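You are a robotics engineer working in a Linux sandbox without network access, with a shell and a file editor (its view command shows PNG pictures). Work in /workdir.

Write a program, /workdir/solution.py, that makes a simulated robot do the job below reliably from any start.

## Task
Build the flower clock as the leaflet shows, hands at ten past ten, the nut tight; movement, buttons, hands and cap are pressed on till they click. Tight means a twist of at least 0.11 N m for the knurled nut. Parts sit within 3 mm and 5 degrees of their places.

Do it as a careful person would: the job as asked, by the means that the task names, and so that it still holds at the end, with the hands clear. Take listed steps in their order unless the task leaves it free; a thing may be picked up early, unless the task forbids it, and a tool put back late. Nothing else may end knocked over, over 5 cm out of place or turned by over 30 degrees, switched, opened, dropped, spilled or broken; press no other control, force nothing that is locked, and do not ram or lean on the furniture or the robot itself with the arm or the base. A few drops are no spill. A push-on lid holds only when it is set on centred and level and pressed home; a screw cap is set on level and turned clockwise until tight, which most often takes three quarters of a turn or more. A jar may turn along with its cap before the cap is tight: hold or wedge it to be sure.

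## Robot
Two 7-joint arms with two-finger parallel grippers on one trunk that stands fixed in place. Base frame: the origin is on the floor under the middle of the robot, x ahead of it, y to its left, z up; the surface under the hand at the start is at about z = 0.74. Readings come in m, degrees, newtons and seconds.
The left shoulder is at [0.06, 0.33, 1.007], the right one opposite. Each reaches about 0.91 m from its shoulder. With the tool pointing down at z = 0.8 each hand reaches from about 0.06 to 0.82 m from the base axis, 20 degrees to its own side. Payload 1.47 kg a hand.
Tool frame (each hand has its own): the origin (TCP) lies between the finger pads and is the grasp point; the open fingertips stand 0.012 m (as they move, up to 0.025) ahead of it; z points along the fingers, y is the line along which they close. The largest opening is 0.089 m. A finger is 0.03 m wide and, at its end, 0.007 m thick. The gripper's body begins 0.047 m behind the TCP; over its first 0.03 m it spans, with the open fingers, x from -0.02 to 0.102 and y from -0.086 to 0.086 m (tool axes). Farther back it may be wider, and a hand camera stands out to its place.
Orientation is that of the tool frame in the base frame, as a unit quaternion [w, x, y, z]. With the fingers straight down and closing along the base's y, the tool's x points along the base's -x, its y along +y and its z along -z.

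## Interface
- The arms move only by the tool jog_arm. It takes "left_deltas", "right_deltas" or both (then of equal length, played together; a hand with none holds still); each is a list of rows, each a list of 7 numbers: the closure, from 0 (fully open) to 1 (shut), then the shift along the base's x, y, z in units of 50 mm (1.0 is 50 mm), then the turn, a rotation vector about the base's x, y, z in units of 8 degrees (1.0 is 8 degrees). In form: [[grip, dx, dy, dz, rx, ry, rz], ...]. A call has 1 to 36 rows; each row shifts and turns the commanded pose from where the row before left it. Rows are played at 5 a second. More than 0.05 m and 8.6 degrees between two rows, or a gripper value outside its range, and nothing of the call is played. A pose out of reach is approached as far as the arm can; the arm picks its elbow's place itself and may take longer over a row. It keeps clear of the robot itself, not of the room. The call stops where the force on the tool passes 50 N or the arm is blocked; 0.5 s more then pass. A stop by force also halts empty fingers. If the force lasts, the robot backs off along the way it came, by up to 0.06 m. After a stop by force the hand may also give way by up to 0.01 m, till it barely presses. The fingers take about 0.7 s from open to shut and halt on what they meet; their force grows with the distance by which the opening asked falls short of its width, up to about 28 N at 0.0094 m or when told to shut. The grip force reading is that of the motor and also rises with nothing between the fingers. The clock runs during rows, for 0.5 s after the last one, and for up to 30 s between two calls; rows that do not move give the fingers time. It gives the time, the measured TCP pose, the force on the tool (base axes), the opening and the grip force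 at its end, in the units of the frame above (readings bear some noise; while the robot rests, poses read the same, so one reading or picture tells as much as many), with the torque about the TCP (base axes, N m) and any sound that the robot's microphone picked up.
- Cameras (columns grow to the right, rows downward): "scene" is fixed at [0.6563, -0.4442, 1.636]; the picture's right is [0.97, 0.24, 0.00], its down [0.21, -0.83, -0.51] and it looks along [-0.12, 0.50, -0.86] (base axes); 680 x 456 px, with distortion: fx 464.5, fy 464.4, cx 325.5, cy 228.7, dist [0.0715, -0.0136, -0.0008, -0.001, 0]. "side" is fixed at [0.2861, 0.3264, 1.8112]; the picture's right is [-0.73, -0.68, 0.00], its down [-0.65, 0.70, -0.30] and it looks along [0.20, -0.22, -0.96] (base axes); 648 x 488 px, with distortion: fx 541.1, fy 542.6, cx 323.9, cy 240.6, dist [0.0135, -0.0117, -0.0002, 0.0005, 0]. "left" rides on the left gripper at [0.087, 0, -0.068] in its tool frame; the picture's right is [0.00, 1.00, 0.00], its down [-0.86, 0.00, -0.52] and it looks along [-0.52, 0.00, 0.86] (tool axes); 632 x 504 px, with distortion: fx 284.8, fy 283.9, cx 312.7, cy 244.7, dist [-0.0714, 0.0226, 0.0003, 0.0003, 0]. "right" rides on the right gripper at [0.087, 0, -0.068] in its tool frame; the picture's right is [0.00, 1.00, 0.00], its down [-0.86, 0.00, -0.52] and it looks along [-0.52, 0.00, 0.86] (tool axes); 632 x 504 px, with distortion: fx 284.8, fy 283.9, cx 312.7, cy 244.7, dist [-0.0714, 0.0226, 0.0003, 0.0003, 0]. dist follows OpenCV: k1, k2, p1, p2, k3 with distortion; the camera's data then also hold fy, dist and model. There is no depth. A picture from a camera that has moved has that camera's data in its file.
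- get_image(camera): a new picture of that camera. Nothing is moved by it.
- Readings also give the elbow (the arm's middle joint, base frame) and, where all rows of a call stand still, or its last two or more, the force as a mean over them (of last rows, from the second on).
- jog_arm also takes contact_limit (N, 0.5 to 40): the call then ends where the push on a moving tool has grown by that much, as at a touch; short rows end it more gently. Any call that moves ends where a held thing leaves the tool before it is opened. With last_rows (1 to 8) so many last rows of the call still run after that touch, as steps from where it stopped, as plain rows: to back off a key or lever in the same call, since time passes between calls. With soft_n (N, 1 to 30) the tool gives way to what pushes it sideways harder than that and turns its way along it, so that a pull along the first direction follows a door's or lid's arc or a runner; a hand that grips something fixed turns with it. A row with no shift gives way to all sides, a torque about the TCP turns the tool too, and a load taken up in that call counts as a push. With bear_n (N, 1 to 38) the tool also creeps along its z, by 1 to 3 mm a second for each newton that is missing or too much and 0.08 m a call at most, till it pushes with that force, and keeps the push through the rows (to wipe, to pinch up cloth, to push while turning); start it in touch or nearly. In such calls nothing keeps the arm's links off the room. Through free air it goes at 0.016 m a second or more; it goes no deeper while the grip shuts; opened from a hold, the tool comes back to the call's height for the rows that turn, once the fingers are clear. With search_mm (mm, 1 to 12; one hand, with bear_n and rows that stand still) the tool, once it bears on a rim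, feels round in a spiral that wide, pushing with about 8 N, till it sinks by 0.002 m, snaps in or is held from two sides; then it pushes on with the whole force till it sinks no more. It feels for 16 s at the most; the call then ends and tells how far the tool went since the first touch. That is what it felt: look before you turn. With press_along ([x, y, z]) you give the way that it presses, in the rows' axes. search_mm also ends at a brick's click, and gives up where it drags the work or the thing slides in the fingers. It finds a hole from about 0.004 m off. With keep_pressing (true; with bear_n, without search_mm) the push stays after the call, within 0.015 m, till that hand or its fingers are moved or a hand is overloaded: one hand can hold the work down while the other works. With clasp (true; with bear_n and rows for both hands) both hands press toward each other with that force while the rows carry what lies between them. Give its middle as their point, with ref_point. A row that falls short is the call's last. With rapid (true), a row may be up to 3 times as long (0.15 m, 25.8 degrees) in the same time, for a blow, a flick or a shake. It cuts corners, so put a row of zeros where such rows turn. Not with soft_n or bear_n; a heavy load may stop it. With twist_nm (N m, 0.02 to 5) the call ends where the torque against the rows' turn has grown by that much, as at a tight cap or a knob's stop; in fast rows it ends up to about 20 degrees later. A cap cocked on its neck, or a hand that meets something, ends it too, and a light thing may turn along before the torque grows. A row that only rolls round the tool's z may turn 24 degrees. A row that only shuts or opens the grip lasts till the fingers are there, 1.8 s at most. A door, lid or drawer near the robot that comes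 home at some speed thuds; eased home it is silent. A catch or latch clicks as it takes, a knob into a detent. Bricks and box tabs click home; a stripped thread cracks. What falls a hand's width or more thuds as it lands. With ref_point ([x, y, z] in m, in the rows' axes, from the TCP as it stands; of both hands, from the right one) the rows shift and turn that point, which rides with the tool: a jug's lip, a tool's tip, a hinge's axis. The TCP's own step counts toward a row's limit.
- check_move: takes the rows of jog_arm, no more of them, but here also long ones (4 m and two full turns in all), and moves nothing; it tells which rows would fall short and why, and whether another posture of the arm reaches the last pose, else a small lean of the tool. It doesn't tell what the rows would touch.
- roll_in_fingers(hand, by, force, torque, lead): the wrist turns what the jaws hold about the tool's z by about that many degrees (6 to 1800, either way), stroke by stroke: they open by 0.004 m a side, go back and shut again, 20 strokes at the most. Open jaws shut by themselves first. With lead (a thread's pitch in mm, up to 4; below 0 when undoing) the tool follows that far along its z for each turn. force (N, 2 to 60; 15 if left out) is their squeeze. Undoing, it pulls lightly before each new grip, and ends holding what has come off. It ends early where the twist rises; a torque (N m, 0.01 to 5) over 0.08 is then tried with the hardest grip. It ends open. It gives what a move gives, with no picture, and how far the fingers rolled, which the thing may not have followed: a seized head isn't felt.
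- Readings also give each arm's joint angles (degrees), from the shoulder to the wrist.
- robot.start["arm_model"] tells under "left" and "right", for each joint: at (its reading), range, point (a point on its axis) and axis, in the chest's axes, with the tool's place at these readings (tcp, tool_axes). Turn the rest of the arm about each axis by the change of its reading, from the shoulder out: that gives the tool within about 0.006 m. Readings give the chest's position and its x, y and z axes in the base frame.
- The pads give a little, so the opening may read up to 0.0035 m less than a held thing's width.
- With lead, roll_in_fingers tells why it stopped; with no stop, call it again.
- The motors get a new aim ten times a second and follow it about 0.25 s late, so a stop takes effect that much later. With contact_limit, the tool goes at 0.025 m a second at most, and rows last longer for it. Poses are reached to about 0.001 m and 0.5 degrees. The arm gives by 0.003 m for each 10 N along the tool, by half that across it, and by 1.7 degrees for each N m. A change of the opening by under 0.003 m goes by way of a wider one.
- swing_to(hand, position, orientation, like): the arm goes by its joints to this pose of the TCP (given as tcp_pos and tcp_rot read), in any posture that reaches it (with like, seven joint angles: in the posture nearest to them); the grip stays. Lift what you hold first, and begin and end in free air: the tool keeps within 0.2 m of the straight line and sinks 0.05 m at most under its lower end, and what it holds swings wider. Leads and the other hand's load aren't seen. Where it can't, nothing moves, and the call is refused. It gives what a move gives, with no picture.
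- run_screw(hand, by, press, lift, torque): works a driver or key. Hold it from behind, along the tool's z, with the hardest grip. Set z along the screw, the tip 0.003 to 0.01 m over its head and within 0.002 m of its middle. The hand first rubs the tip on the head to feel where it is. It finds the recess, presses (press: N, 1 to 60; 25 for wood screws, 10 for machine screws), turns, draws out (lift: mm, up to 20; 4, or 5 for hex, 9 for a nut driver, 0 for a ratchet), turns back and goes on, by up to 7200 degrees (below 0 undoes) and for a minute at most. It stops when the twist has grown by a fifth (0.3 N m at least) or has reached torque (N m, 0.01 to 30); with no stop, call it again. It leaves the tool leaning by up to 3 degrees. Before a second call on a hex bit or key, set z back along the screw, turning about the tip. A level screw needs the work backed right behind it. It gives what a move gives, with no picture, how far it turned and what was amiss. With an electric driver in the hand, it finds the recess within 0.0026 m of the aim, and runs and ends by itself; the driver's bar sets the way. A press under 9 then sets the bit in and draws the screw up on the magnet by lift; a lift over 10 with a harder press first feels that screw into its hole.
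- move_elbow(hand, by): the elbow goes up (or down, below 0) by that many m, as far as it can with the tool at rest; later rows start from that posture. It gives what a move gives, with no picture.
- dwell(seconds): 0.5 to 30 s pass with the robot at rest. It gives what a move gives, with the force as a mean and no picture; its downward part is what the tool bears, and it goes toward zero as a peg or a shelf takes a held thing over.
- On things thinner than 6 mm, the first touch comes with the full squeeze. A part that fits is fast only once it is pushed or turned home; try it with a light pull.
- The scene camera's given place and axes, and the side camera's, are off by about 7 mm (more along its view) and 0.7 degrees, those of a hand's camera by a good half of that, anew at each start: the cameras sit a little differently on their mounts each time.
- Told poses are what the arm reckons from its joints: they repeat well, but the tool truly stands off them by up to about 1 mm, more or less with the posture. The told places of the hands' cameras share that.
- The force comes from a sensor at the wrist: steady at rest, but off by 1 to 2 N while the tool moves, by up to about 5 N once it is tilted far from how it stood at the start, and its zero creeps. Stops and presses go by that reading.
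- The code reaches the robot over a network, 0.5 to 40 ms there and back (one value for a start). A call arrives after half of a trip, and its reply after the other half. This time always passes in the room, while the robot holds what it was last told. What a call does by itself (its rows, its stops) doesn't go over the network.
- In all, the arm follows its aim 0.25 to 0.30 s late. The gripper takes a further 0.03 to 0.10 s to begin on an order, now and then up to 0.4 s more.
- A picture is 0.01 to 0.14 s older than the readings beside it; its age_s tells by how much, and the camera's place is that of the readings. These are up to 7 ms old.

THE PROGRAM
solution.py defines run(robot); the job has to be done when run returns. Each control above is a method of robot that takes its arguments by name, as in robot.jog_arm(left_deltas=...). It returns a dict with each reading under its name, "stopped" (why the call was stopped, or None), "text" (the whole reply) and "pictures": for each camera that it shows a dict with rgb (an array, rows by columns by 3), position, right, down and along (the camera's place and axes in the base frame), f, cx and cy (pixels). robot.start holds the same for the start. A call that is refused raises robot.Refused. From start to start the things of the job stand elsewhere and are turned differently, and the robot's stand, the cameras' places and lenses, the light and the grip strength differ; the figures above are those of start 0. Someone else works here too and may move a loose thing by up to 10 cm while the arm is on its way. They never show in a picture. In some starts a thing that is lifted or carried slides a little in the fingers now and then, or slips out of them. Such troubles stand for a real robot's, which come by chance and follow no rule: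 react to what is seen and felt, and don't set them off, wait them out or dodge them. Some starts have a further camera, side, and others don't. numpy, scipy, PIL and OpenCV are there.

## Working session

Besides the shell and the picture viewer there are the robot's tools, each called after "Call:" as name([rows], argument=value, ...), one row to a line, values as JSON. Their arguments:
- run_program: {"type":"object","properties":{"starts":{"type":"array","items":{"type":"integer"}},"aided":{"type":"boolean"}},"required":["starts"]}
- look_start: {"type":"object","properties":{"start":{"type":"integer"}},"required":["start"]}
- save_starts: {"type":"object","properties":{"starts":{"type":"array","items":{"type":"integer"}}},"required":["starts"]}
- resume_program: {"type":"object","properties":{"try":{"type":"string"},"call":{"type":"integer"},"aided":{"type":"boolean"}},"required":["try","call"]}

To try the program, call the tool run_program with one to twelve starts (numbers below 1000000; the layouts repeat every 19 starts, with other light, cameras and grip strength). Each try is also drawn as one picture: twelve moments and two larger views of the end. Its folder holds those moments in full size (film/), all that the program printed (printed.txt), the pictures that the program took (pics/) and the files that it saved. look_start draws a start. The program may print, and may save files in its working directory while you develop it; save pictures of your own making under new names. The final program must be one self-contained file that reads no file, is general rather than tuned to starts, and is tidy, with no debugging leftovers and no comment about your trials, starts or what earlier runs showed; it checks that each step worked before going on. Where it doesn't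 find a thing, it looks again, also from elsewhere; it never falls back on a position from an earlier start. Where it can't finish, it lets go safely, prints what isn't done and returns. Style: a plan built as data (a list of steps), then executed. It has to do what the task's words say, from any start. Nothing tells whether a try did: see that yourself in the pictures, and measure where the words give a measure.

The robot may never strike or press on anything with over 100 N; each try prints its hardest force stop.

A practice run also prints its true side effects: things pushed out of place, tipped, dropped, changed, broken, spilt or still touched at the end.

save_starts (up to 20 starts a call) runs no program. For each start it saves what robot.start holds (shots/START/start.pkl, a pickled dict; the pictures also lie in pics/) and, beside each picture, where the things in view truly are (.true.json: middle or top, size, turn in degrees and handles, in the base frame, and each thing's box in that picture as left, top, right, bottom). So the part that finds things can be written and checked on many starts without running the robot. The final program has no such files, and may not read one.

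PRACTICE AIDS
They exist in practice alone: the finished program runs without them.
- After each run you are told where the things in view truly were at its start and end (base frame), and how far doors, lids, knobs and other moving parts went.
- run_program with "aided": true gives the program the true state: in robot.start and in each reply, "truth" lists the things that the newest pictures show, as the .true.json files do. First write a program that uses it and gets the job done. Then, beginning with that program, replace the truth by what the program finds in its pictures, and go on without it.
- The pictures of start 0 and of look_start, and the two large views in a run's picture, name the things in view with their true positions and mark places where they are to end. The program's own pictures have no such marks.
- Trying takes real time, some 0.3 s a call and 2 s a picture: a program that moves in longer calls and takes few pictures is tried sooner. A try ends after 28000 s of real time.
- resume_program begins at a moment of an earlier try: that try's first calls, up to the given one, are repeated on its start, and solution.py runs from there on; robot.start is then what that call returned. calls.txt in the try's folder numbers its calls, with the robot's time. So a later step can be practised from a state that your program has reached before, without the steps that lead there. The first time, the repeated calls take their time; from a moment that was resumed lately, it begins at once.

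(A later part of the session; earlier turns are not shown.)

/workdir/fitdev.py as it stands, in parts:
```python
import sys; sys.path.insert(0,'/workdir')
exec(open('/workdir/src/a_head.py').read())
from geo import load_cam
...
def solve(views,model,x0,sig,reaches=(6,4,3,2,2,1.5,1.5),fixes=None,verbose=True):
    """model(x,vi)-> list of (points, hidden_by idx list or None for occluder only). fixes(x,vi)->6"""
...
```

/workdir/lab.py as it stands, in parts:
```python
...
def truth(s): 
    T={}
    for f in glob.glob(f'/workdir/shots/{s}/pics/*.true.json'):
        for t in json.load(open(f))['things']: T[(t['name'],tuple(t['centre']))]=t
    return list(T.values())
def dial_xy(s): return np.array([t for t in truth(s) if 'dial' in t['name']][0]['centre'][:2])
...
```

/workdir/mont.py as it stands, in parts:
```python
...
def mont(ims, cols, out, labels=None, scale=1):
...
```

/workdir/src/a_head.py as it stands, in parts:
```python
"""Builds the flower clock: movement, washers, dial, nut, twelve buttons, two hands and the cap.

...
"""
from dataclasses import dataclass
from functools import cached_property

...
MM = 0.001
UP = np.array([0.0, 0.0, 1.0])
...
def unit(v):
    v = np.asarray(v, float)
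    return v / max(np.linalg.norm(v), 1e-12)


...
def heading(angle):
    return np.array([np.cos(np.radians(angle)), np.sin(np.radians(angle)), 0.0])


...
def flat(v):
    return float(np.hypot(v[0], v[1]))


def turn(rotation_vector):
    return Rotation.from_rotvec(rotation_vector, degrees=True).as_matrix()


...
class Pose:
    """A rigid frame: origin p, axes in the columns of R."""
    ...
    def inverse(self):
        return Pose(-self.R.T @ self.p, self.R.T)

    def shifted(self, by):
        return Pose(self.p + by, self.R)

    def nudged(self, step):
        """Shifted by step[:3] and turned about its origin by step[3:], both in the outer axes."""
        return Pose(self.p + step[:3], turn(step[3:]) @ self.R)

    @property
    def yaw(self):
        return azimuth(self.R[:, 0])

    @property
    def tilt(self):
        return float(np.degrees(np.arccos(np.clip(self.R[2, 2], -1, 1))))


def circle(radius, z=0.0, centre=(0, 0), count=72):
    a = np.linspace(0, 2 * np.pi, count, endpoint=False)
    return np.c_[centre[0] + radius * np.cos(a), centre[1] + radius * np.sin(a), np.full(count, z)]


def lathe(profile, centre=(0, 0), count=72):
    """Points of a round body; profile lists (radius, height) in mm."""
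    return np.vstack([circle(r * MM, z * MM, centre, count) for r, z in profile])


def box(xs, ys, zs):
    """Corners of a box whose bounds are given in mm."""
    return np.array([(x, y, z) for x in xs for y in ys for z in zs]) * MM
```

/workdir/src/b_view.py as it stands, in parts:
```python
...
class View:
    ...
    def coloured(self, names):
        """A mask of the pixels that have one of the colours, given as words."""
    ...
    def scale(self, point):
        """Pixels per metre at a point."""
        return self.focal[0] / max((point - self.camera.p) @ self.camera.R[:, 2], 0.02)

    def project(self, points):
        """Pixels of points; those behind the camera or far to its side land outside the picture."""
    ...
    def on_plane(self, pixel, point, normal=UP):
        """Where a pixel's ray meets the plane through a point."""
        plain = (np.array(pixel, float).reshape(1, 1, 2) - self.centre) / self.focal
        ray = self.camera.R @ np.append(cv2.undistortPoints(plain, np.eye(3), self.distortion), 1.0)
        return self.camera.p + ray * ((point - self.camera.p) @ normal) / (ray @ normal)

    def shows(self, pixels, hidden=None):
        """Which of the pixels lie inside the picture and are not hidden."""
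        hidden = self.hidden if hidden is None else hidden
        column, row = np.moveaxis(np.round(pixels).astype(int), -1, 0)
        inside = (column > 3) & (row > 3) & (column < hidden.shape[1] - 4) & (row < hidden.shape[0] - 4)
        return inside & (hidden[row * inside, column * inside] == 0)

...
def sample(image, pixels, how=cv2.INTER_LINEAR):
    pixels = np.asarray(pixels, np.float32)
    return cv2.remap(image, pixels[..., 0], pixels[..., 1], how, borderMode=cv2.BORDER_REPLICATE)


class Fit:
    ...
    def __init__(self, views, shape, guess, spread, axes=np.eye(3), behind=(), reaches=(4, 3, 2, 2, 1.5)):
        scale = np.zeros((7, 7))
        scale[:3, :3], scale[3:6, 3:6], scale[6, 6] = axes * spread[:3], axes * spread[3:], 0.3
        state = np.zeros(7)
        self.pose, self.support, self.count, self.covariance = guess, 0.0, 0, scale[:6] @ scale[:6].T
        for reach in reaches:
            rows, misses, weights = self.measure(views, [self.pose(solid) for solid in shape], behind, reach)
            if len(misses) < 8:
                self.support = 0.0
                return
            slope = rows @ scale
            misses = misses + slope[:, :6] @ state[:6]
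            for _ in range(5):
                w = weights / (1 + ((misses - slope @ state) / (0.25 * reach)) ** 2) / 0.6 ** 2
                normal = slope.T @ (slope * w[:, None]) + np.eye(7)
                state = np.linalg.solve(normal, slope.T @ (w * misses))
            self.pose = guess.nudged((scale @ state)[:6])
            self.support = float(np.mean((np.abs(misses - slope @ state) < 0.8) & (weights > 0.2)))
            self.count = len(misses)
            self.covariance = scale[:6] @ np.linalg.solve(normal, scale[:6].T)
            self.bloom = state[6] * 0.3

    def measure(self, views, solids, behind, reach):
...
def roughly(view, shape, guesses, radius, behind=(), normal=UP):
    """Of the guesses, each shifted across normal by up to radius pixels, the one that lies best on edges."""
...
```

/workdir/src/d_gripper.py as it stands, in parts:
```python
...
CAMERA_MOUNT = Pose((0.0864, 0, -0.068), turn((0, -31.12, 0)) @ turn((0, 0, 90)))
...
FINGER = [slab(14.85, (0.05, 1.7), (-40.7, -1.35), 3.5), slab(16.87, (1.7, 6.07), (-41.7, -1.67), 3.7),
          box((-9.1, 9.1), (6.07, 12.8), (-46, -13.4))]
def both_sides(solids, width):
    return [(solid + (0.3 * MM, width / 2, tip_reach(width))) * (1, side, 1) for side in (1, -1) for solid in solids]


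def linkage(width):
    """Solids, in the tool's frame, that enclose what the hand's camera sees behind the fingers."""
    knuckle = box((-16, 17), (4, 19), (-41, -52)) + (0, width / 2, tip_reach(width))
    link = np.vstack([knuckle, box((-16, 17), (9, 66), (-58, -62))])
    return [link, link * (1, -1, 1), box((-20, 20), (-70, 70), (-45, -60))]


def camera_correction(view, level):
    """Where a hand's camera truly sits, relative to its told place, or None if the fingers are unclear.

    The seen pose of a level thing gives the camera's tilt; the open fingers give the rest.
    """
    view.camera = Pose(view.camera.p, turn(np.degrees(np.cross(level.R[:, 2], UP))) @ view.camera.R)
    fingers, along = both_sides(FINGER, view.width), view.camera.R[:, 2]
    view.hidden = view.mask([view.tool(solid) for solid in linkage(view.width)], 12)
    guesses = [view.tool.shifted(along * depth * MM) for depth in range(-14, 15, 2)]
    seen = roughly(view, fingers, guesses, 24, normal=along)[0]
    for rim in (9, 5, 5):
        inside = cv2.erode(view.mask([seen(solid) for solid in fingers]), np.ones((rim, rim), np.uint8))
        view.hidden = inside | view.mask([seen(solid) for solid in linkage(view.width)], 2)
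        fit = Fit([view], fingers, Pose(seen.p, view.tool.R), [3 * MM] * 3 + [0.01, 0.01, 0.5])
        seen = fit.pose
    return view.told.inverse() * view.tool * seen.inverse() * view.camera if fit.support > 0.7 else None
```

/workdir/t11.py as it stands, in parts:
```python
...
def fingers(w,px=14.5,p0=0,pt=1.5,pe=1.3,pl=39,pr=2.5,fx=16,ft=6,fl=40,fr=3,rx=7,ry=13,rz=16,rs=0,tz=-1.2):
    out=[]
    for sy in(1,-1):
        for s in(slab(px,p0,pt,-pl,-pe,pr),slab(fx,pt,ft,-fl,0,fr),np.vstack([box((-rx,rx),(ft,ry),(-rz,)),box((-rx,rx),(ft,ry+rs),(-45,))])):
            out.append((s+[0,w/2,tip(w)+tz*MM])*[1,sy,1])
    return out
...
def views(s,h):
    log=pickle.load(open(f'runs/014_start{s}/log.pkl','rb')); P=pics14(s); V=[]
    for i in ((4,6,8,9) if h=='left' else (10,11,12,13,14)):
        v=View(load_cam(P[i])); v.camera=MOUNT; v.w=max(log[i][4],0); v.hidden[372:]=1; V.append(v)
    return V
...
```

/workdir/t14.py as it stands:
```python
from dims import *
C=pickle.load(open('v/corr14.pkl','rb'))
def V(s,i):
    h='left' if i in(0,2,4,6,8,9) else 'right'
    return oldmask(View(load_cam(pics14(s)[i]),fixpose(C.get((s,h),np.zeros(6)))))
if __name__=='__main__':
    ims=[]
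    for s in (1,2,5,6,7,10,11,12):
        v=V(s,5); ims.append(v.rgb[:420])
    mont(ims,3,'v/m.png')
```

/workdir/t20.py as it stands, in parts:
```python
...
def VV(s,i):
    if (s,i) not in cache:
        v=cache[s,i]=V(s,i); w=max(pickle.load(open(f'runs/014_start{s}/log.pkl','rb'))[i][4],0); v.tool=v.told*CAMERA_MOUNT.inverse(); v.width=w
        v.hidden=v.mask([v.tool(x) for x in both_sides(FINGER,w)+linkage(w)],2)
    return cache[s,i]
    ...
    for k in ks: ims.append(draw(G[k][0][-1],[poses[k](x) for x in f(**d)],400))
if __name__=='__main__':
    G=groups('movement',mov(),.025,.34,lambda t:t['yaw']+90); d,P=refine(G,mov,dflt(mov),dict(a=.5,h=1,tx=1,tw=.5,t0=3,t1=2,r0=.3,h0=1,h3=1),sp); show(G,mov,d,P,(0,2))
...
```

View /workdir/v/m.png

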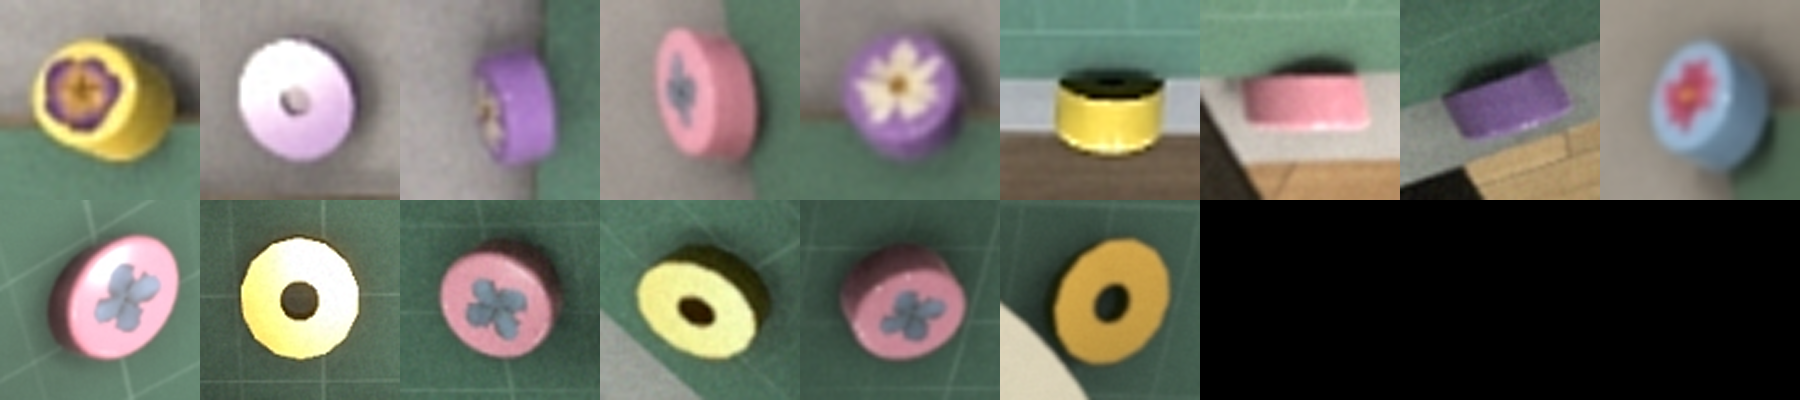

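```bash
cd /workdir && python - <<'E'
import re
p='src/a_head.py'; s=open(p).read()
s=s.replace("from dataclasses import dataclass\n","import copy\nfrom dataclasses import dataclass, replace\n")
s=s.replace('''def turn(rotation_vector):
    return Rotation.from_rotvec(rotation_vector, degrees=True).as_matrix()
''','''def turn(rotation_vector):
    return cv2.Rodrigues(np.radians(np.asarray(rotation_vector, float)))[0]
''')
s=s.replace('''    @property
    def yaw(self):''','''    def levelled(self):
        """Set upright by the shortest turn."""
        return Pose(self.p, turn(unit(np.cross(self.R[:, 2], UP)) * self.tilt) @ self.R)

    @property
    def yaw(self):''')
open(p,'w').write(s)
E
cat > src/c_parts.py <<'E'


# ---------------------------------------------------------------- the parts

@dataclass(eq=False)
class Grip:
    """A way to hold a part."""
    width: float
    sites: list                 # (point between the pads, the tool's yaw), in the part's frame
    bite: float                 # how far the fingertips should reach past that point ...
    least_bite: float           # ... and how far they must
    clearance: float            # under the fingertips
    leans: tuple = (0,)
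    offsets: tuple = (0,)       # of that point along the tool's x, in mm
    gentle: bool = False
    play: float = 6 * MM        # between each open finger and the part


@dataclass(eq=False)
class Kind:
    """What a part looks like and how it is held. Its origin is the middle of its underside;
    the dial's lies in its face."""
    name: str
    shape: list                 # convex solids and printed patches whose outlines show, from front to back
    body: list                  # convex solids that fill it
    paint: list                 # (points on its top, the colours they have)
    mark: str                   # the colour by which it is first spotted ...
    mark_size: float            # ... the length of that spot ...
    mark_at: tuple              # ... and its place on the part
    radius: float
    height: float
    grip: Grip = None           # for fitting it
    carry: Grip = None          # for bringing it to a better place
    round: bool = False
    tumbles: bool = False       # it may lie on its side or its back


def on_dial(hour, radius, z=0.0):
    """A point at an hour mark, in the dial's frame (x toward twelve, z up from the face)."""
    return heading(-30.0 * hour) * radius + UP * z


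def ring(radius, z, x=0.0):
    return circle(radius * MM, z * MM, (x * MM, 0), 16)


def all_round(z):
    return [(UP * z, yaw) for yaw in range(0, 360, 15)]


def lengthwise(z):
    return [(UP * z, 180), (UP * z, 0)]


LEANS, OFFSETS = (0, 12, 24, 36, 48, -12, -22), (0, 5, -5, 9, -9)
BRASSY = "brass yellow glare"


def round_part(name, profile, hole, paint, mark, tips):
    """A turned part, gripped with the fingertips tips mm above its underside."""
    radius, height = max(r for r, _ in profile) * MM, profile[-1][1] * MM
    body, thick = [lathe(profile, count=36)], height > 5 * MM
    grip = Grip(2 * radius, all_round(height / 2), height / 2 - tips * MM, -1 * MM if thick else 0.2 * MM,
                2.5 * MM if thick else 0.3 * MM, LEANS[:3] if thick else (0,), OFFSETS, gentle=not thick)
    carry = replace(grip, clearance=min(grip.clearance, 0.8 * MM), leans=LEANS)
    return Kind(name, ([lathe([(hole, height / MM)], count=24)] if hole else []) + body, body,
                [(ring(r, height / MM), colours) for r, colours in paint], mark, 2 * radius, (0, 0, 0.8 * height),
                radius, height, grip, carry, round=True, tumbles=thick)


def button(colour, *flower):
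    kind = round_part(colour + " button", [(11.9, 0), (11.9, 9.2), (11.6, 9.9), (10.9, 10.2)], 0,
                      [(10.4, colour + " glare"), *flower], colour, 3)
    kind.shape.insert(0, lathe([(11.6, 9.9)], count=36))
    return kind


def clock_hand(name, colour, hole, blade):
    length, hub = blade[-1][0], lathe([(7.05, 0), (7.05, 4.8)], count=32)
    outline = np.array([(x, side * y, 2.5) for x, y in blade for side in (1, -1)]) * MM
    paint = [(box(np.linspace(0.3, 0.7, 6) * length, (-2, 2), (2.5,)), colour), (ring(4.8, 4.8), colour + " dark")]
    grip = Grip(14.1 * MM, lengthwise(2.4 * MM), 4 * MM, 0.0, 0.8 * MM, offsets=OFFSETS[:3])
    return Kind(name, [lathe([(hole, 4.8)], count=16), hub[32:], outline, hub], [hub, outline], paint, colour,
                length * MM, (0.38 * length * MM, 0, 3 * MM), 7.05 * MM, 4.8 * MM, grip, replace(grip, leans=LEANS))


PEG_CIRCLE = 72 * MM
PEGS = [lathe([(3, 0), (3, 2.8), (2.1, 3.7)], on_dial(hour, PEG_CIRCLE), 16) for hour in range(12)]
DIAL_PRINT = [np.array([(56, 0, 0), (38, 8, 0), (38, -8, 0)]) * MM] + [
    Pose.level((0, 0, 0), 30 * hour)(box((47, 55), (-0.8, 0.8), (0,))) for hour in range(1, 12)]
DIAL_DISC = lathe([(95, 0), (95, -6.6)], count=144)
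BY_TWO_PEGS = Grip(78 * MM, [(on_dial(hour, 62.35 * MM, 2 * MM), -30 * hour) for hour in range(12)],
                   4 * MM, 0.0, 0.0, offsets=(8,), play=3.5 * MM)
DIAL = Kind("dial", PEGS + DIAL_PRINT + [lathe([(4.15, 0)], count=24), DIAL_DISC],
            PEGS + [DIAL_DISC, lathe([(10, -13.5), (10, -6.6)], count=12)],
            [(ring(89, 0), "cream glare"), (ring(2.5, 0, 44), "red")], "red", 18 * MM, (44 * MM, 0, 0),
            95 * MM, 0.0, BY_TWO_PEGS, BY_TWO_PEGS)

FRAME = box((-33.85, 33.85), (-33.85, 33.85), (13.4,))
CASE_RIM = [lathe([(70.1, 25)], count=16), lathe([(78, 0), (78, 25)], count=144)]
HANGER = [lathe([(6, 1.8)], (0.1102, 0), 24), lathe([(10.95, 1.8)], (0.1102, 0), 36), box((78, 99), (-6.7, 6.7), (1.8,))]
CASE = Kind("case", [box((28.65, 33.85), (-9, 9), (13.4,)), box((-28.65, 28.65), (-28.65, 28.65), (13.4,)), FRAME,
                     box((66, 76.5), (-12.9, 12.9), (25,))] + CASE_RIM + HANGER,
            [lathe([(78, 8)], count=24), FRAME] + HANGER + [
                Pose.level((0, 0, 0), yaw)(box((69, 78), (-15, 15), (0, 25))) for yaw in np.arange(0, 360, 22.5)],
            [(ring(74, 25), "wood"), (ring(8.5, 1.8, 110.2), BRASSY)], "wood", 156 * MM, (0, 0, 15 * MM), 78 * MM, 25 * MM)

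SHAFT = [lathe([(r, low), (r, high)], count=16)
         for r, low, high in [(1, 44.5, 49.3), (1.6, 39, 44.5), (2.3, 30, 39), (4, 14.1, 29.3)]]
HOUSING = [box((28, 40), (-8, 8), (0, 11.5)), box((-28, 28), (-28, 28), (0, 14.1))]
MOVEMENT = Kind("movement", SHAFT + [HOUSING[1][1::2]] + HOUSING, SHAFT + HOUSING,
                [(ring(21, 14.1), "dark white"), (ring(3, 11.5, 35), "red")], "red", 18 * MM, (34 * MM, 0, 9 * MM),
                28 * MM, 14.1 * MM, Grip(56 * MM, lengthwise(10.5 * MM), 3.5 * MM, 2 * MM, 2 * MM, offsets=OFFSETS[:3]),
                Grip(8 * MM, all_round(23 * MM), 5 * MM, 0.0, 1.5 * MM, LEANS, OFFSETS))

RUBBER_WASHER = round_part("rubber washer", [(13, 0), (13, 1.8)], 4.33, [(7, "dark"), (10.5, "dark")], "dark", -2)
BRASS_WASHER = round_part("brass washer", [(11, 0), (11, 1.6)], 4.33, [(7.5, BRASSY)], BRASSY, -2)
NUT = round_part("nut", [(12.37, 0), (12.37, 8)], 4.05, [(6.5, BRASSY)], BRASSY, 2.5)
NUT.grip = replace(NUT.grip, leans=(0,), offsets=(0,))
CAP = round_part("cap", [(6.3, 0), (6.3, 8), (5.85, 9.15), (4.8, 9.6)], 0, [(3, BRASSY)], BRASSY, 3)
BUTTONS = [button("purple", (5, "white cream glare"), (0.7, "cream yellow brass wood")), button("yellow", (5, "pansy")),
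           button("pink", (2.5, "slate")), button("blue", (5, "rose"))]
HOUR_HAND = clock_hand("hour hand", "brown", 2.49, [(7, 2.95), (16, 6.95), (25.9, 5.6), (40.1, 0)])
MINUTE_HAND = clock_hand("minute hand", "green", 1.86, [(7, 2.6), (22.9, 5.46), (36.7, 4.36), (56.2, 0)])

# The work board; its origin is the middle of the mat, x points to the rail.
BOARD_THICKNESS = 9 * MM
MAT = box((-160, 160), (-420, 420), (0,))
RAIL = box((151, 159), (-420, 420), (0, 22))
DIAL_STAND = Pose((0, 0.3, 30.5 * MM))
FIXTURES = [RAIL, lathe([(52, 0), (52, 17)], DIAL_STAND.p)] + [
    box((x - 16, x + 16), (140, 150), (0, 8)) for x in (-120, -60)] + [
    box((40, 135), (y - 4, y + 4), (0, 8)) for y in (-275, -310)]
WORK_AREA = np.array([(-0.29, -0.58), (0.40, 0.50)])
# The leaflet is a tent card; its origin is the middle of its front edge.
LEAFLET = np.array([(x, y, z) for x, z in [(0, 0), (165, 270), (330, 0)] for y in (-215, 215)]) * MM
E
python - <<'E'
p='/workdir/src/d_gripper.py'; s=open(p).read()
s=s.replace('''def camera_correction(view, level):''','''class HandView(View):
    """A picture from a hand's camera, with the tool's pose and with the fingers masked."""

    def __init__(self, picture, width, correction=None):
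        super().__init__(picture, correction or Pose())
        self.picture, self.width = picture, width
        self.tool = self.told * CAMERA_MOUNT.inverse()
        gripper = both_sides(FINGER, width) + linkage(width)
        self.hidden = self.mask([self.tool(solid) for solid in gripper], 2 if correction else 16)

    def unmasked(self):
        """For a held part, which lies in front of the fingers."""
        view = copy.copy(self)
        view.hidden = np.zeros_like(self.hidden)
        return view


def camera_correction(view, level):''')
open(p,'w').write(s)
E
cat > src/e_scene.py <<'E'


# ---------------------------------------------------------------- the table and what lies on it

CELL = 2 * MM
MAP_X, MAP_Y = np.arange(0.15, 1.2, CELL), np.arange(-0.75, 0.85, CELL)
GRID = np.dstack([*np.meshgrid(MAP_X, MAP_Y, indexing="ij"), np.zeros((len(MAP_X), len(MAP_Y)))])
NOMINAL_MAT_HEIGHT = 0.749
FOUND = 0.5
TURNED_OVER = turn((180, 0, 0))


def cells(points):
    """Rows and columns of the map's cells under points."""
    index = np.round((np.asarray(points)[..., :2] - (MAP_X[0], MAP_Y[0])) / CELL).astype(int)
    return np.clip(index[..., 0], 0, len(MAP_X) - 1), np.clip(index[..., 1], 0, len(MAP_Y) - 1)


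def stamp(heights, solids):
    """The height map raised to the tops of the solids."""
    heights = heights.copy()
    for solid in solids:
        row, column = cells(solid)
        patch = heights[row.min():row.max() + 1, column.min():column.max() + 1]
        corners = np.c_[column - column.min(), row - row.min()].astype(np.int32)
        np.maximum(patch, cv2.fillConvexPoly(np.zeros_like(patch), cv2.convexHull(corners), solid[:, 2].max()), patch)
    return heights


def from_above(view, image, z, hidden=None):
    """An image of the view laid onto the map at height z; NaN where the view shows nothing."""
    pixels = view.project(GRID + UP * z)
    return np.where(view.shows(pixels, hidden), sample(image.astype(np.float32), pixels), np.nan)


def disc(size):
    return cv2.getStructuringElement(cv2.MORPH_ELLIPSE, (size, size))


@dataclass(eq=False)
class Thing:
    """A part as it was last seen. score tells how well it matched, scale from how near it was seen."""
    kind: Kind
    pose: Pose
    score: float = 1.0
    scale: float = 0.0

    @property
    def middle(self):
        return self.pose(UP * self.kind.height / 2)

    @property
    def body(self):
        return [self.pose(solid) for solid in self.kind.body]

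    @property
    def upright(self):
        return self.pose.tilt < 15

    def turned_over(self):
        return replace(self, pose=self.pose * Pose(UP * self.kind.height, TURNED_OVER))

    def overlaps(self, other):
        reach = min(self.kind.radius + other.kind.radius, 25 * MM)
        return np.linalg.norm(self.middle - other.middle) < 0.8 * reach


def paint_share(view, paint, pose, hidden=None):
    """How much of its paint a part shows at a pose: the least share among its patches."""
    shares = []
    for points, colours in paint:
        pixels = view.project(pose(points))
        column, row = np.round(pixels[view.shows(pixels, hidden)]).astype(int).T
        shares.append(view.coloured(colours)[row, column].mean() if len(row) > 2 else 0.2)
    return min(shares)


def judge(view, kind, fit, behind=()):
    """The thing that a fit stands for, scored by its edges and its colours."""
    thing = Thing(kind, fit.pose, scale=view.scale(fit.pose.p))
    hidden = view.hidden | view.mask(behind)
    share = paint_share(view, kind.paint, thing.pose, hidden)
    if kind in BUTTONS and share < 0.4:
        underside = [(ring(r, kind.height / MM), kind.mark + " glare") for r in (5.5, 10)]
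        plain = 0.55 * paint_share(view, underside, thing.pose, hidden)
        if plain > 0.4 and thing.pose.R[:, 2] @ unit(view.camera.p - thing.middle) > 0.4:
            thing, share = thing.turned_over(), plain
        elif not thing.upright:
            inside = (view.mask(thing.body) & ~hidden) > 0
            share = max(share, 0.6 * view.coloured(kind.mark)[inside].sum() / (inside.sum() + 1))
            thing = thing.turned_over() if thing.pose.tilt > 90 else thing
    if kind is NUT and thing.pose.tilt > 90:
        thing = thing.turned_over()
    in_view = min(1.0, fit.count / (0.45 * np.pi * kind.radius * thing.scale))
    thing.score = fit.support * min(1.0, 0.25 + share) * np.sqrt(in_view)
    return thing


def match_level(view, kind, pixel, level, behind):
    """The best match for a level part whose mark shows at a pixel."""
    mark = view.on_plane(pixel, UP * (level + kind.mark_at[2]))
    if kind is CASE:
        mark = roughly(view, CASE_RIM, [Pose(mark - kind.mark_at)], 24)[0](kind.mark_at)
    yaws = [0] if kind.round else range(0, 360, 4 if kind is CASE else 8)
    guesses = [Pose.level(mark, yaw) * Pose(-np.array(kind.mark_at)) for yaw in yaws]
    if not kind.round:
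        shares = [paint_share(view, kind.paint, guess) + 0.2 * paint_share(view, kind.paint[:1], guess)
                  for guess in guesses]
        if max(shares) < 0.3:
            return Thing(kind, guesses[0], 0.0)
        guesses = [guesses[i] for i in np.argsort(shares)[::-1][:5]]
    guess = roughly(view, kind.shape, guesses, int(min(7 * MM * view.scale(mark), 24)) + 1, behind)[0]
    spread = [3 * MM, 3 * MM, 1 * MM if kind.radius > 20 * MM else 0.4 * MM, 0.01, 0.01, 0.01 if kind.round else 5]
    reaches = (8, 6, 4, 3, 2, 1.5) if kind.radius > 20 * MM else (3, 2, 1.5)
    return judge(view, kind, Fit([view], kind.shape, guess, spread, behind=behind, reaches=reaches), behind)


def fit_freely(views, kind, pose, behind, reaches=(3, 2, 1.5)):
    """A round part fitted in all its freedoms."""
    fit = Fit(views, kind.shape, pose, [3 * MM, 3 * MM, 3 * MM, 12, 12, 0.01], pose.R, behind, reaches)
    return judge(views[-1], kind, fit, behind)


def match_tumbled(view, kind, pixel, level, behind):
    """The best match, around a pixel, for a round part that leans, or lies on its side, at a level."""
    guesses = []
    for tilt, yaw in [(0, 0)] + [(tilt, yaw) for tilt in (25, 47, 69, 90, 115) for yaw in range(0, 360, 24)]:
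        R = turn(UP * yaw) @ turn((0, tilt, 0))
        height = kind.radius * np.sin(np.radians(tilt)) + kind.height / 2 * abs(R[2, 2])
        middle = view.on_plane(pixel, UP * (level + height))
        if R[:, 2] @ (view.camera.p - middle) > 0:
            guesses.append(Pose(middle - R[:, 2] * kind.height / 2, R))
    radius = int(4 * MM * view.scale(guesses[0].p)) + 1
    shifted = sorted((roughly(view, kind.shape, [guess], radius, behind) for guess in guesses), key=lambda s: -s[1])
    return max((fit_freely([view], kind, pose, behind) for pose, _ in shifted[:6]), key=lambda thing: thing.score)


class Scene:
    """The board, the leaflet, the clock as far as it is built, and the loose parts as they were last seen."""

    def __init__(self):
        self.things = []
        self.board = self.leaflet = self.fixed = self.clock = None

    @property
    def mat_height(self):
        return self.board.p[2]

    def locate_board(self, views, height=NOMINAL_MAT_HEIGHT, height_doubt=5 * MM):
        green = np.any([from_above(view, view.coloured("mat"), height) > 0.5 for view in views], 0).astype(np.uint8)
        _, labels, stats, _ = cv2.connectedComponentsWithStats(cv2.morphologyEx(green, cv2.MORPH_OPEN, disc(5)))
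        if len(stats) < 2:
            return False
        mat = np.argwhere(labels == 1 + stats[1:, cv2.CC_STAT_AREA].argmax()).astype(np.float32)
        middle, size, angle = cv2.minAreaRect(mat)
        guess = Pose.level((*(np.array(middle) * CELL + (MAP_X[0], MAP_Y[0])), height),
                           (angle + (90 if size[0] > size[1] else 0) + 90) % 180 - 90)
        fit = Fit(views, [RAIL[1::2], MAT], guess, [10 * MM, 10 * MM, height_doubt, 0.01, 0.01, 2],
                  reaches=(12, 8, 6, 4, 3, 2))
        self.board = fit.pose
        self.leaflet = self.locate_leaflet(views)
        x, y, _ = np.moveaxis(self.leaflet.inverse()(GRID), -1, 0)
        depth, half_width, top = LEAFLET[3]
        tent = np.maximum(1 - abs(x / depth - 1), 0) * top * (abs(y) < half_width)
        self.fixed = stamp((self.leaflet.p[2] + tent).astype(np.float32), map(self.board, [MAT] + FIXTURES))
        return fit.support > 0.3

    def locate_leaflet(self, views):
        """Its front edge is the line behind the rail beyond which the table seems brighter."""
        table = self.mat_height - BOARD_THICKNESS
        rise, count = np.zeros(GRID.shape[:2]), np.zeros(GRID.shape[:2])
        for view in views:
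            hidden = view.hidden | view.mask([self.board(RAIL), self.board(MAT)], 2)
            shade = from_above(view, np.log(view.smooth.mean(2) + 25), table, hidden)
            step = np.clip(np.roll(shade, -2, 0) + np.roll(shade, -3, 0) - 2 * np.roll(shade, 2, 0), -0.5, 0.5)
            rise, count = rise + np.nan_to_num(step), count + np.isfinite(step)
        rise /= count + 0.5
        middles = self.board(box(np.arange(165, 300, 2), np.arange(-260, 260, 4), (-BOARD_THICKNESS / MM,)))
        yaws = self.board.yaw + np.arange(-15, 15.1, 1)
        scores = np.array([rise[cells(middles[:, None] + np.linspace(*Pose.level((0, 0, 0), yaw)(LEAFLET[:2]), 44))].sum(1)
                           for yaw in yaws])
        best_yaw, best_middle = np.unravel_index(scores.argmax(), scores.shape)
        return Pose.level(middles[best_middle], yaws[best_yaw])

    def solids(self, without=None, least_radius=0.0):
        things = self.things + [self.clock] * (self.clock is not None)
        return [solid for thing in things if thing is not without and thing.kind.radius > least_radius
                for solid in thing.body]

    def heights(self, without=None):
        return stamp(self.fixed, self.solids(without))

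    def known(self, kind):
        return sorted((thing for thing in self.things if thing.kind is kind), key=lambda thing: -thing.score)

    def in_the_way(self, point, level):
        """The solids near a point that stand higher than a level and may hide what lies there."""
        near = [solid for solid in self.solids(least_radius=20 * MM) + [self.board(RAIL)]
                if solid[:, 2].max() > level + 3 * MM
                and np.all(abs(point - solid.mean(0))[:2] < np.ptp(solid, axis=0)[:2] / 2 + 50 * MM)]
        return near

    def spots(self, view, kind, hidden):
        """Of the patches of a part's mark colour that have about the right size: the middle and how full they are."""
        mask = cv2.morphologyEx(view.coloured(kind.mark) & ~hidden, cv2.MORPH_CLOSE, disc(3))
        if kind.mark in ("dark", "brown", "green", "wood"):
            mask = cv2.morphologyEx(mask, cv2.MORPH_OPEN, disc(3))
        for x, y, w, h, area in cv2.connectedComponentsWithStats(mask)[2][1:]:
            if area < 14:
                continue
            pixel = (x + (w - 1) / 2, y + (h - 1) / 2)
            point = view.on_plane(pixel, self.board.p + UP * kind.mark_at[2])
            size, on_board = kind.mark_size * view.scale(point), self.board.inverse()(point)[:2]
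            if 0.45 < max(w, h) / size < 2.2 and np.all((on_board > WORK_AREA[0]) & (on_board < WORK_AREA[1])):
                yield pixel, point, area / size ** 2

    def levels(self, view, kind, pixel, ground):
        """The heights at which a part whose mark shows at a pixel could rest."""
        if kind in (DIAL, CASE):
            return [self.mat_height + (DIAL_STAND.p[2] if kind is DIAL else 0)]
        reach = max(kind.mark_size / 2, kind.radius) / MM
        footprint = np.vstack([ring(share * reach, 0) for share in (0, 0.5, 1)])

        def under(level):
            return ground[cells(view.on_plane(pixel, UP * (level + kind.mark_at[2])) + footprint)]
        heights = np.unique(np.round([under(self.mat_height + dz * MM) for dz in (-9, 0, 8, 20, 32)], 4))
        return [level for level in heights[heights < self.mat_height + 35 * MM]
                if np.mean(abs(under(level) - level) < 0.2 * MM) > 0.1]

    def detect(self, view, kinds, near=None, radius=0.0):
        """The parts of these kinds that a picture shows, near a point or anywhere."""
        large = self.solids(least_radius=20 * MM) if max(kind.radius for kind in kinds) < 20 * MM else []
        ground = stamp(self.fixed, large)
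        small = [solid for solid in large if np.ptp(solid, axis=0)[:2].max() < 60 * MM]
        hidden = view.hidden | view.mask(small + [self.leaflet(LEAFLET)], 2)
        found, unclear = [], []
        for kind in kinds:
            for pixel, point, fill in self.spots(view, kind, hidden):
                if near is not None and flat(point - near) > radius + kind.radius:
                    continue
                levels = self.levels(view, kind, pixel, ground)
                for level in levels:
                    behind = self.in_the_way(point, level) if large else []
                    thing = match_level(view, kind, pixel, level, behind)
                    bearing = ground[cells(thing.pose(ring(0.4 * kind.radius / MM, 0)))].max()
                    thing.score *= 1.0 if kind is DIAL or abs(bearing - level) < 0.2 * MM else 0.8
                    found.append(thing)
                if kind.tumbles and levels and fill > 0.2:
                    unclear.append((kind, pixel, point, levels[0]))
        for kind, pixel, point, level in unclear:
            spot = view.on_plane(pixel, UP * (level + kind.height))
            if not any(flat(thing.middle - spot) < 12 * MM and thing.score > 0.75 for thing in found):
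                thing = match_tumbled(view, kind, pixel, level, self.in_the_way(point, level + 10 * MM))
                found.append(replace(thing, score=0.9 * thing.score))
        best = []
        for thing in sorted(found, key=lambda thing: -thing.score):
            if thing.score > FOUND and not any(thing.overlaps(other) for other in best):
                best.append(thing)
        return best

    def note(self, things):
        """Enters what was seen; of two things in one place, the one that was seen better stays."""
        for thing in things:
            rivals = [other for other in self.things if thing.overlaps(other)]
            if all(thing.score ** 3 * thing.scale > other.score ** 3 * other.scale for other in rivals):
                self.things = [other for other in self.things if other not in rivals] + [thing]
E
cat > t27.py <<'E'
from t20 import *
SMALL=[*BUTTONS,NUT,BRASS_WASHER,RUBBER_WASHER,HOUR_HAND,MINUTE_HAND,CAP]
def survey(s):
    sc=Scene(); vs=[VV(s,i) for i in (0,1,2,3,5,7)]; t=time.time(); ok=sc.locate_board(vs,.749,.0002); t1=time.time()-t
    for K in ([DIAL,CASE],[MOVEMENT],SMALL):
        for v in vs: sc.note(sc.detect(v,K))
    return sc,vs,ok,t1,time.time()-t-t1
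def report(s,sc):
    c=dial_xy(s)-[.01,.3]; T=[(t['name'].replace('flower ','').replace('clock ','').replace('knurled ',''),np.array(t['centre'])-(heading(t['yaw']+90)*.006 if 'movem' in t['name'] else 0),t.get('tilt',0)) for t in truth(s)]+[('case',np.r_[c,0],0),('hour hand',np.r_[c+[.07,-.275],0],0),('minute hand',np.r_[c+[.121,-.275],0],0)]
    used=set(); out=[]; lo=1
    for n,p,ti in T:
        m=[t for t in sc.things if t.kind.name==n and flat(t.middle-p)<.008]
        if not m: out.append(f'MISS {n}{p[:2].round(3)}t{ti:.0f}'); continue
        used.add(m[0]); lo=min(lo,m[0].score)
        if abs(m[0].pose.tilt-ti)>10 or m[0].score<.65 or flat(m[0].middle-p)>.004 or (n=='case' and abs(m[0].pose.yaw)>1): out.append(f'{n} t{ti:.0f}/{m[0].pose.tilt:.0f} s{m[0].score:.2f} e{flat(m[0].middle-p)*1000:.0f}')
    out+=[f'+{t.kind.name}{t.middle.round(3)}s{t.score:.2f}t{t.pose.tilt:.0f}' for t in sc.things if t not in used]
    return ' | '.join(out)
if __name__=='__main__':
  ims=[]
  for s in (1,2,3,4,5,6,7,8,10,11,12):
    sc,vs,ok,t1,t2=survey(s)
    print(s,ok,(sc.board.inverse()(sc.leaflet.p)[:2]).round(3),round(sc.leaflet.yaw,1),f'{t1:.1f}s {t2:.1f}s',report(s,sc))
    H=sc.heights(); ims.append(cv2.applyColorMap((np.clip((H-.74)/.28,0,1)**.5*255).astype(np.uint8),cv2.COLORMAP_TURBO)[::-1,::-1,::-1][90:470,100:720].copy())
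    pickle.dump(sc,open(f'/tmp/sc{s}.pkl','wb')) if 0 else 0
  mont(ims,4,'v/m.png',scale=.6)
E
rm -f v/m.png; python t27.py
```

```text
1 True [0.237 0.072] 9.0 0.8s 7.1s MISS purple button[ 0.437 -0.361]t37 | +cap[0.425 0.05  0.744]s1.00t0 | +cap[ 0.73  -0.291  0.756]s0.79t78 | +cap[ 0.7   -0.255  0.754]s0.77t93 | +nut[0.608 0.031 0.769]s0.56t34 | +nut[ 0.592 -0.018  0.767]s0.53t52 | +cap[ 0.701 -0.288  0.756]s0.52t25 | +cap[0.621 0.045 0.763]s0.73t81 | +nut[0.799 0.504 0.751]s0.71t89 | +cap[0.595 0.047 0.765]s0.63t61 | +blue button[ 0.797 -0.298  0.745]s1.00t0 | +cap[ 0.879 -0.421  0.744]s0.81t0 | +cap[ 0.918 -0.541  0.746]s0.72t92 | +cap[ 0.912 -0.365  0.747]s0.71t26 | +cap[ 0.884 -0.391  0.746]s0.64t88 | +cap[ 0.903 -0.357  0.746]s0.58t87 | +cap[ 0.645 -0.254  0.755]s0.64t88 | +nut[0.849 0.501 0.752]s0.59t89
2 True [0.221 0.056] -4.2 0.7s 5.1s dial t0/0 s0.62 e2 | +cap[ 0.714 -0.155  0.748]s0.90t23 | +cap[0.51  0.61  0.745]s0.67t0 | +cap[ 0.629 -0.193  0.755]s0.58t95 | +blue button[ 0.632 -0.118  0.755]s0.97t0 | +cap[0.521 0.142 0.767]s0.71t97 | +nut[0.521 0.093 0.767]s0.71t39 | +nut[ 0.59  -0.155  0.761]s0.87t64 | +cap[0.397 0.304 0.754]s0.86t0
3 True [0.223 0.036] -5.1 0.8s 7.7s MISS purple button[ 0.895 -0.256]t0 | +cap[0.662 0.097 0.77 ]s0.64t45 | +cap[0.641 0.542 0.748]s0.63t47 | +cap[ 0.734 -0.208  0.756]s0.76t74 | +hour hand[ 0.72  -0.205  0.752]s0.52t0 | +brass washer[0.666 0.049 0.763]s0.50t0 | +cap[ 0.749 -0.208  0.757]s0.57t77 | +cap[0.753 0.329 0.754]s1.00t0 | +purple button[ 0.887 -0.252  0.752]s0.63t81 | +brass washer[ 0.959 -0.33   0.741]s0.60t0 | +nut[ 0.988 -0.443  0.753]s0.54t53 | +cap[ 0.779 -0.241  0.755]s0.53t95 | +nut[ 0.938 -0.359  0.749]s0.53t27 | +cap[ 0.972 -0.333  0.75 ]s0.53t44 | +blue button[ 0.474 -0.324  0.746]s1.00t0 | +nut[0.916 0.569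 0.752]s0.79t89 | +rubber washer[ 0.945 -0.448  0.741]s0.71t0 | +cap[0.644 0.096 0.77 ]s0.63t72 | +nut[0.743 0.543 0.751]s0.56t88 | +rubber washer[0.721 0.544 0.741]s0.53t0 | +cap[0.714 0.297 0.785]s0.53t0
4 True [ 0.191 -0.072] 0.8 0.8s 6.0s rubber washer t0/0 s0.51 e2 | MISS nut[0.479 0.146]t0 | MISS purple button[ 0.451 -0.306]t0 | +brass washer[0.482 0.14  0.749]s1.00t0 | +blue button[ 0.411 -0.255  0.744]s1.00t0 | +cap[ 0.701 -0.239  0.755]s0.63t83 | +rubber washer[ 0.64  -0.076  0.762]s0.53t0 | +nut[0.674 0.546 0.752]s0.50t73 | +cap[ 0.876 -0.364  0.746]s0.73t64 | +cap[ 0.893 -0.378  0.746]s0.52t90 | +cap[0.663 0.275 0.753]s0.96t0 | +cap[ 0.872 -0.421  0.745]s0.79t90 | +cap[ 0.906 -0.486  0.744]s0.76t0 | +cap[ 0.926 -0.495  0.747]s0.64t51 | +cap[ 0.449 -0.308  0.755]s0.68t23
5 True [0.215 0.096] -8.1 0.8s 5.6s purple button t0/39 s0.64 e5 | +nut[0.618 0.146 0.77 ]s0.57t54 | +cap[ 0.701 -0.192  0.756]s0.77t80 | +cap[0.718 0.357 0.754]s0.83t0 | +blue button[ 0.418 -0.261  0.745]s1.00t0 | +cap[ 0.65  -0.156  0.755]s0.73t100
6 True [0.223 0.044] -9.0 0.8s 8.5s MISS nut[0.471 0.11 ]t0 | +blue button[0.468 0.019 0.754]s0.98t0 | +nut[0.62  0.547 0.751]s0.60t87 | +cap[0.638 0.546 0.746]s0.55t26 | +cap[0.612 0.105 0.77 ]s0.55t45 | +cap[0.599 0.101 0.765]s0.53t112 | +cap[ 0.704 -0.24   0.754]s0.66t100 | +cap[0.724 0.277 0.754]s0.89t0 | +cap[ 0.976 -0.423  0.749]s0.79t42 | +cap[ 0.874 -0.424  0.745]s0.76t0 | +cap[ 0.918 -0.405  0.748]s0.68t53 | +rubber washer[ 0.782 -0.066  0.741]s0.57t0 | +cap[ 0.928 -0.495  0.747]s0.51t26 | +brass washer[0.474 0.113 0.75 ]s1.00t0 | +nut[ 0.912 -0.453  0.755]s0.71t68 | +cap[0.885 0.542 0.747]s0.62t115 | +brass washer[ 0.925 -0.458  0.741]s0.54t0
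7 True [0.213 0.068] 0.1 0.8s 7.5s +brass washer[0.613 0.    0.763]s0.57t0 | +cap[ 0.929 -0.408  0.749]s0.75t70 | +blue button[ 0.504 -0.408  0.749]s0.75t32 | +cap[ 0.703 -0.29   0.757]s0.71t93 | +cap[ 0.918 -0.479  0.75 ]s0.59t22 | +cap[0.614 0.049 0.764]s0.59t121 | +cap[ 0.879 -0.419  0.747]s0.84t84 | +cap[ 0.904 -0.354  0.746]s0.73t0 | +cap[ 0.886 -0.391  0.748]s0.60t24 | +rubber washer[ 0.778 -0.376  0.742]s0.59t0 | +nut[ 0.9   -0.408  0.753]s0.57t89 | +cap[0.62  0.034 0.767]s0.56t0 | +cap[ 0.73  -0.253  0.757]s0.80t118 | +cap[ 0.907 -0.536  0.746]s0.72t0 | +cap[0.453 0.202 0.755]s0.86t0 | +nut[0.853 0.504 0.753]s0.80t89 | +cap[ 0.887 -0.48   0.747]s0.68t87 | +cap[ 0.916 -0.541  0.746]s0.64t0 | +nut[0.596 0.044 0.774]s0.55t77
8 True [0.215 0.14 ] -4.1 0.9s 6.9s MISS pink button[ 0.668 -0.387]t0 | yellow button t36/0 s0.97 e2 | MISS purple button[ 0.42  -0.362]t180 | +nut[0.56  0.02  0.769]s0.52t64 | +nut[ 0.559 -0.002  0.77 ]s0.64t62 | +yellow button[0.614 0.054 0.767]s0.60t0 | +blue button[ 0.518 -0.126  0.753]s1.00t0 | +cap[0.529 0.232 0.753]s0.94t0 | +cap[ 0.672 -0.387  0.756]s0.90t46 | +nut[ 0.67  -0.397  0.743]s0.72t0 | +rubber washer[ 0.862 -0.397  0.74 ]s0.54t0
10 True [ 0.229 -0.052] -4.9 0.9s 5.7s MISS nut[0.471 0.339]t0 | +blue button[0.545 0.044 0.781]s0.72t0 | +rubber washer[ 0.85  -0.254  0.741]s0.67t0 | +cap[0.588 0.618 0.749]s0.65t105 | +cap[0.562 0.146 0.772]s0.52t29 | +cap[ 0.653 -0.19   0.756]s0.72t83 | +cap[0.565 0.132 0.769]s0.58t0 | +nut[0.831 0.605 0.752]s0.71t90 | +cap[ 0.935 -0.404  0.748]s0.62t50 | +pink button[ 0.716 -0.147  0.776]s0.58t0 | +pink button[ 0.715 -0.123  0.776]s0.59t0 | +cap[ 0.865 -0.269  0.745]s0.59t89 | +brass washer[0.474 0.347 0.75 ]s0.95t0 | +blue button[ 0.395 -0.162  0.754]s0.89t0 | +nut[ 0.871 -0.4    0.744]s0.68t0
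11 True [ 0.201 -0.14 ] 3.1 1.0s 8.6s MISS movement[ 0.884 -0.275]t0 | +nut[0.624 0.043 0.767]s0.84t43 | +cap[0.662 0.092 0.769]s0.51t32 | +cap[ 0.696 -0.206  0.756]s0.53t91 | +rubber washer[0.832 0.04  0.741]s0.57t0 | +nut[0.757 0.541 0.753]s0.53t89 | +blue button[ 0.749 -0.05   0.754]s1.00t0 | +cap[0.893 0.232 0.748]s0.90t111 | +cap[ 0.781 -0.204  0.756]s0.79t72 | +cap[0.897 0.208 0.747]s0.79t91 | +rubber washer[ 0.917 -0.357  0.741]s0.60t0 | +cap[0.542 0.319 0.754]s0.95t0 | +cap[0.926 0.194 0.747]s0.82t112 | +cap[0.613 0.092 0.766]s0.59t115 | +cap[0.794 0.54  0.746]s0.51t25
12 True [0.217 0.116] -7.7 0.9s 6.7s +cap[ 0.957 -0.437  0.748]s0.82t47 | +cap[ 0.652 -0.255  0.755]s0.77t89 | +cap[ 0.684 -0.255  0.756]s0.68t81 | +nut[ 0.837 -0.464  0.751]s0.56t48 | +cap[0.655 0.494 0.747]s0.53t47 | +nut[ 0.858 -0.528  0.751]s0.56t61 | +cap[ 0.69  -0.034  0.755]s0.90t20 | +blue button[ 0.538 -0.392  0.754]s1.00t0 | +cap[ 0.68  -0.288  0.756]s0.71t39 | +brass washer[0.565 0.044 0.764]s0.53t0 | +cap[ 0.603 -0.286  0.757]s0.51t44
```

```bash
cd /workdir && python - <<'E'
p='src/c_parts.py'; s=open(p).read()
s=s.replace('[(7.5, BRASSY)], BRASSY,','[(7.5, BRASSY)], "brass yellow",').replace('[(6.5, BRASSY)], BRASSY,','[(6.5, BRASSY)], "brass yellow",').replace('[(3, BRASSY)], BRASSY,','[(3, BRASSY)], "brass yellow",')
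open(p,'w').write(s)
p='src/b_view.py'; s=open(p).read()
s=s.replace("self.pose, self.support, self.count, self.covariance = guess, 0.0, 0, scale[:6] @ scale[:6].T","self.pose, self.support, self.count, self.bloom = guess, 0.0, 0, 0.0")
s=s.replace("""            self.count = len(misses)
            self.covariance = scale[:6] @ np.linalg.solve(normal, scale[:6].T)
            self.bloom = state[6] * 0.3
""","""            self.count, self.bloom = len(misses), state[6] * scale[6, 6]
""")
open(p,'w').write(s)
p='src/e_scene.py'; s=open(p).read()
s=s.replace("def detect(self, view, kinds, near=None, radius=0.0):","def detect(self, view, kinds, near=None, radius=0.0, tumbled=BUTTONS):")
s=s.replace("if kind.tumbles and levels and fill > 0.2:","if kind.tumbles and kind in tumbled and levels and fill > 0.2:")
s=s.replace("    thing.score = fit.support * min(1.0, 0.25 + share) * np.sqrt(in_view)\n","    thing.score = fit.support * min(1.0, 0.25 + share) * np.sqrt(in_view) / (1 + max(abs(fit.bloom) - 0.4, 0))\n    thing.dbg=(round(fit.support,2),round(share,2),round(in_view,2),round(fit.bloom,2))\n")
s=s.replace("found.append(replace(thing, score=0.9 * thing.score))","thing.score *= 0.9\n                found.append(thing)")
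open(p,'w').write(s)
E
sed -i "s/e{flat(m\[0\].middle-p)\*1000:.0f}')/e{flat(m[0].middle-p)*1000:.0f}{tuple(map(float,m[0].dbg))}')/; s/t{t.pose.tilt:.0f}' for t in sc.things if t not in used/t{t.pose.tilt:.0f}' for t in sc.things if t not in used and not (t.score>.82 and t.kind.name in('cap','blue button'))/" t27.py; python t27.py
```

```text
1 True [0.237 0.072] 9.0 0.8s 4.3s MISS purple button[ 0.437 -0.361]t37 | +cap[0.617 0.045 0.767]s0.69t0
2 True [0.221 0.056] -4.2 0.8s 3.9s dial t0/0 s0.62 e2(0.99, 0.38, 1.0, -0.01) | +cap[0.51  0.61  0.745]s0.67t0 | +yellow button[0.516 0.096 0.766]s0.65t0
3 True [0.223 0.036] -5.1 0.8s 4.9s MISS purple button[ 0.895 -0.256]t0 | +cap[0.665 0.094 0.767]s0.53t0 | +hour hand[ 0.72  -0.205  0.752]s0.52t0 | +purple button[ 0.887 -0.252  0.752]s0.63t81 | +cap[0.67  0.083 0.767]s0.58t0 | +rubber washer[ 0.945 -0.448  0.741]s0.71t0 | +rubber washer[0.721 0.544 0.741]s0.53t0 | +cap[0.714 0.297 0.785]s0.53t0
4 True [ 0.191 -0.072] 0.8 0.8s 3.9s rubber washer t0/0 s0.51 e2(0.74, 0.44, 1.0, -0.21) | MISS purple button[ 0.451 -0.306]t0 | +rubber washer[ 0.64  -0.076  0.762]s0.53t0 | +purple button[ 0.448 -0.299  0.761]s0.59t137
5 True [0.215 0.096] -8.1 0.7s 4.4s purple button t0/39 s0.64 e5(0.81, 0.62, 1.0, -0.38) | +cap[0.716 0.355 0.754]s0.81t0
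6 True [0.223 0.044] -9.0 0.7s 5.2s +cap[0.64  0.548 0.745]s0.54t0 | +cap[0.613 0.096 0.767]s0.51t0 | +rubber washer[ 0.782 -0.066  0.741]s0.57t0
7 True [0.213 0.068] 0.1 0.8s 4.2s +blue button[ 0.504 -0.408  0.749]s0.75t32 | +rubber washer[ 0.778 -0.376  0.742]s0.59t0
8 True [0.215 0.14 ] -4.1 0.8s 4.9s yellow button t36/0 s0.97 e2(0.97, 0.94, 1.0, 0.2) | MISS purple button[ 0.42  -0.362]t180 | +cap[0.615 0.004 0.767]s0.52t0 | +yellow button[0.614 0.054 0.767]s0.60t0 | +rubber washer[ 0.862 -0.397  0.74 ]s0.54t0
10 True [ 0.229 -0.052] -4.9 0.8s 3.3s +blue button[0.545 0.044 0.781]s0.72t0 | +rubber washer[ 0.85  -0.254  0.741]s0.67t0 | +cap[0.565 0.132 0.769]s0.58t0 | +cap[0.715 0.139 0.776]s0.52t0 | +pink button[ 0.716 -0.147  0.776]s0.58t0 | +brass washer[0.716 0.1   0.772]s0.50t0 | +cap[0.564 0.143 0.769]s0.72t0
11 True [ 0.201 -0.14 ] 3.1 0.8s 4.7s MISS movement[ 0.884 -0.275]t0 | +cap[0.669 0.048 0.768]s0.61t0 | +rubber washer[0.832 0.04  0.741]s0.57t0 | +rubber washer[ 0.917 -0.357  0.741]s0.60t0
12 True [0.217 0.116] -7.7 0.8s 3.8s 
```

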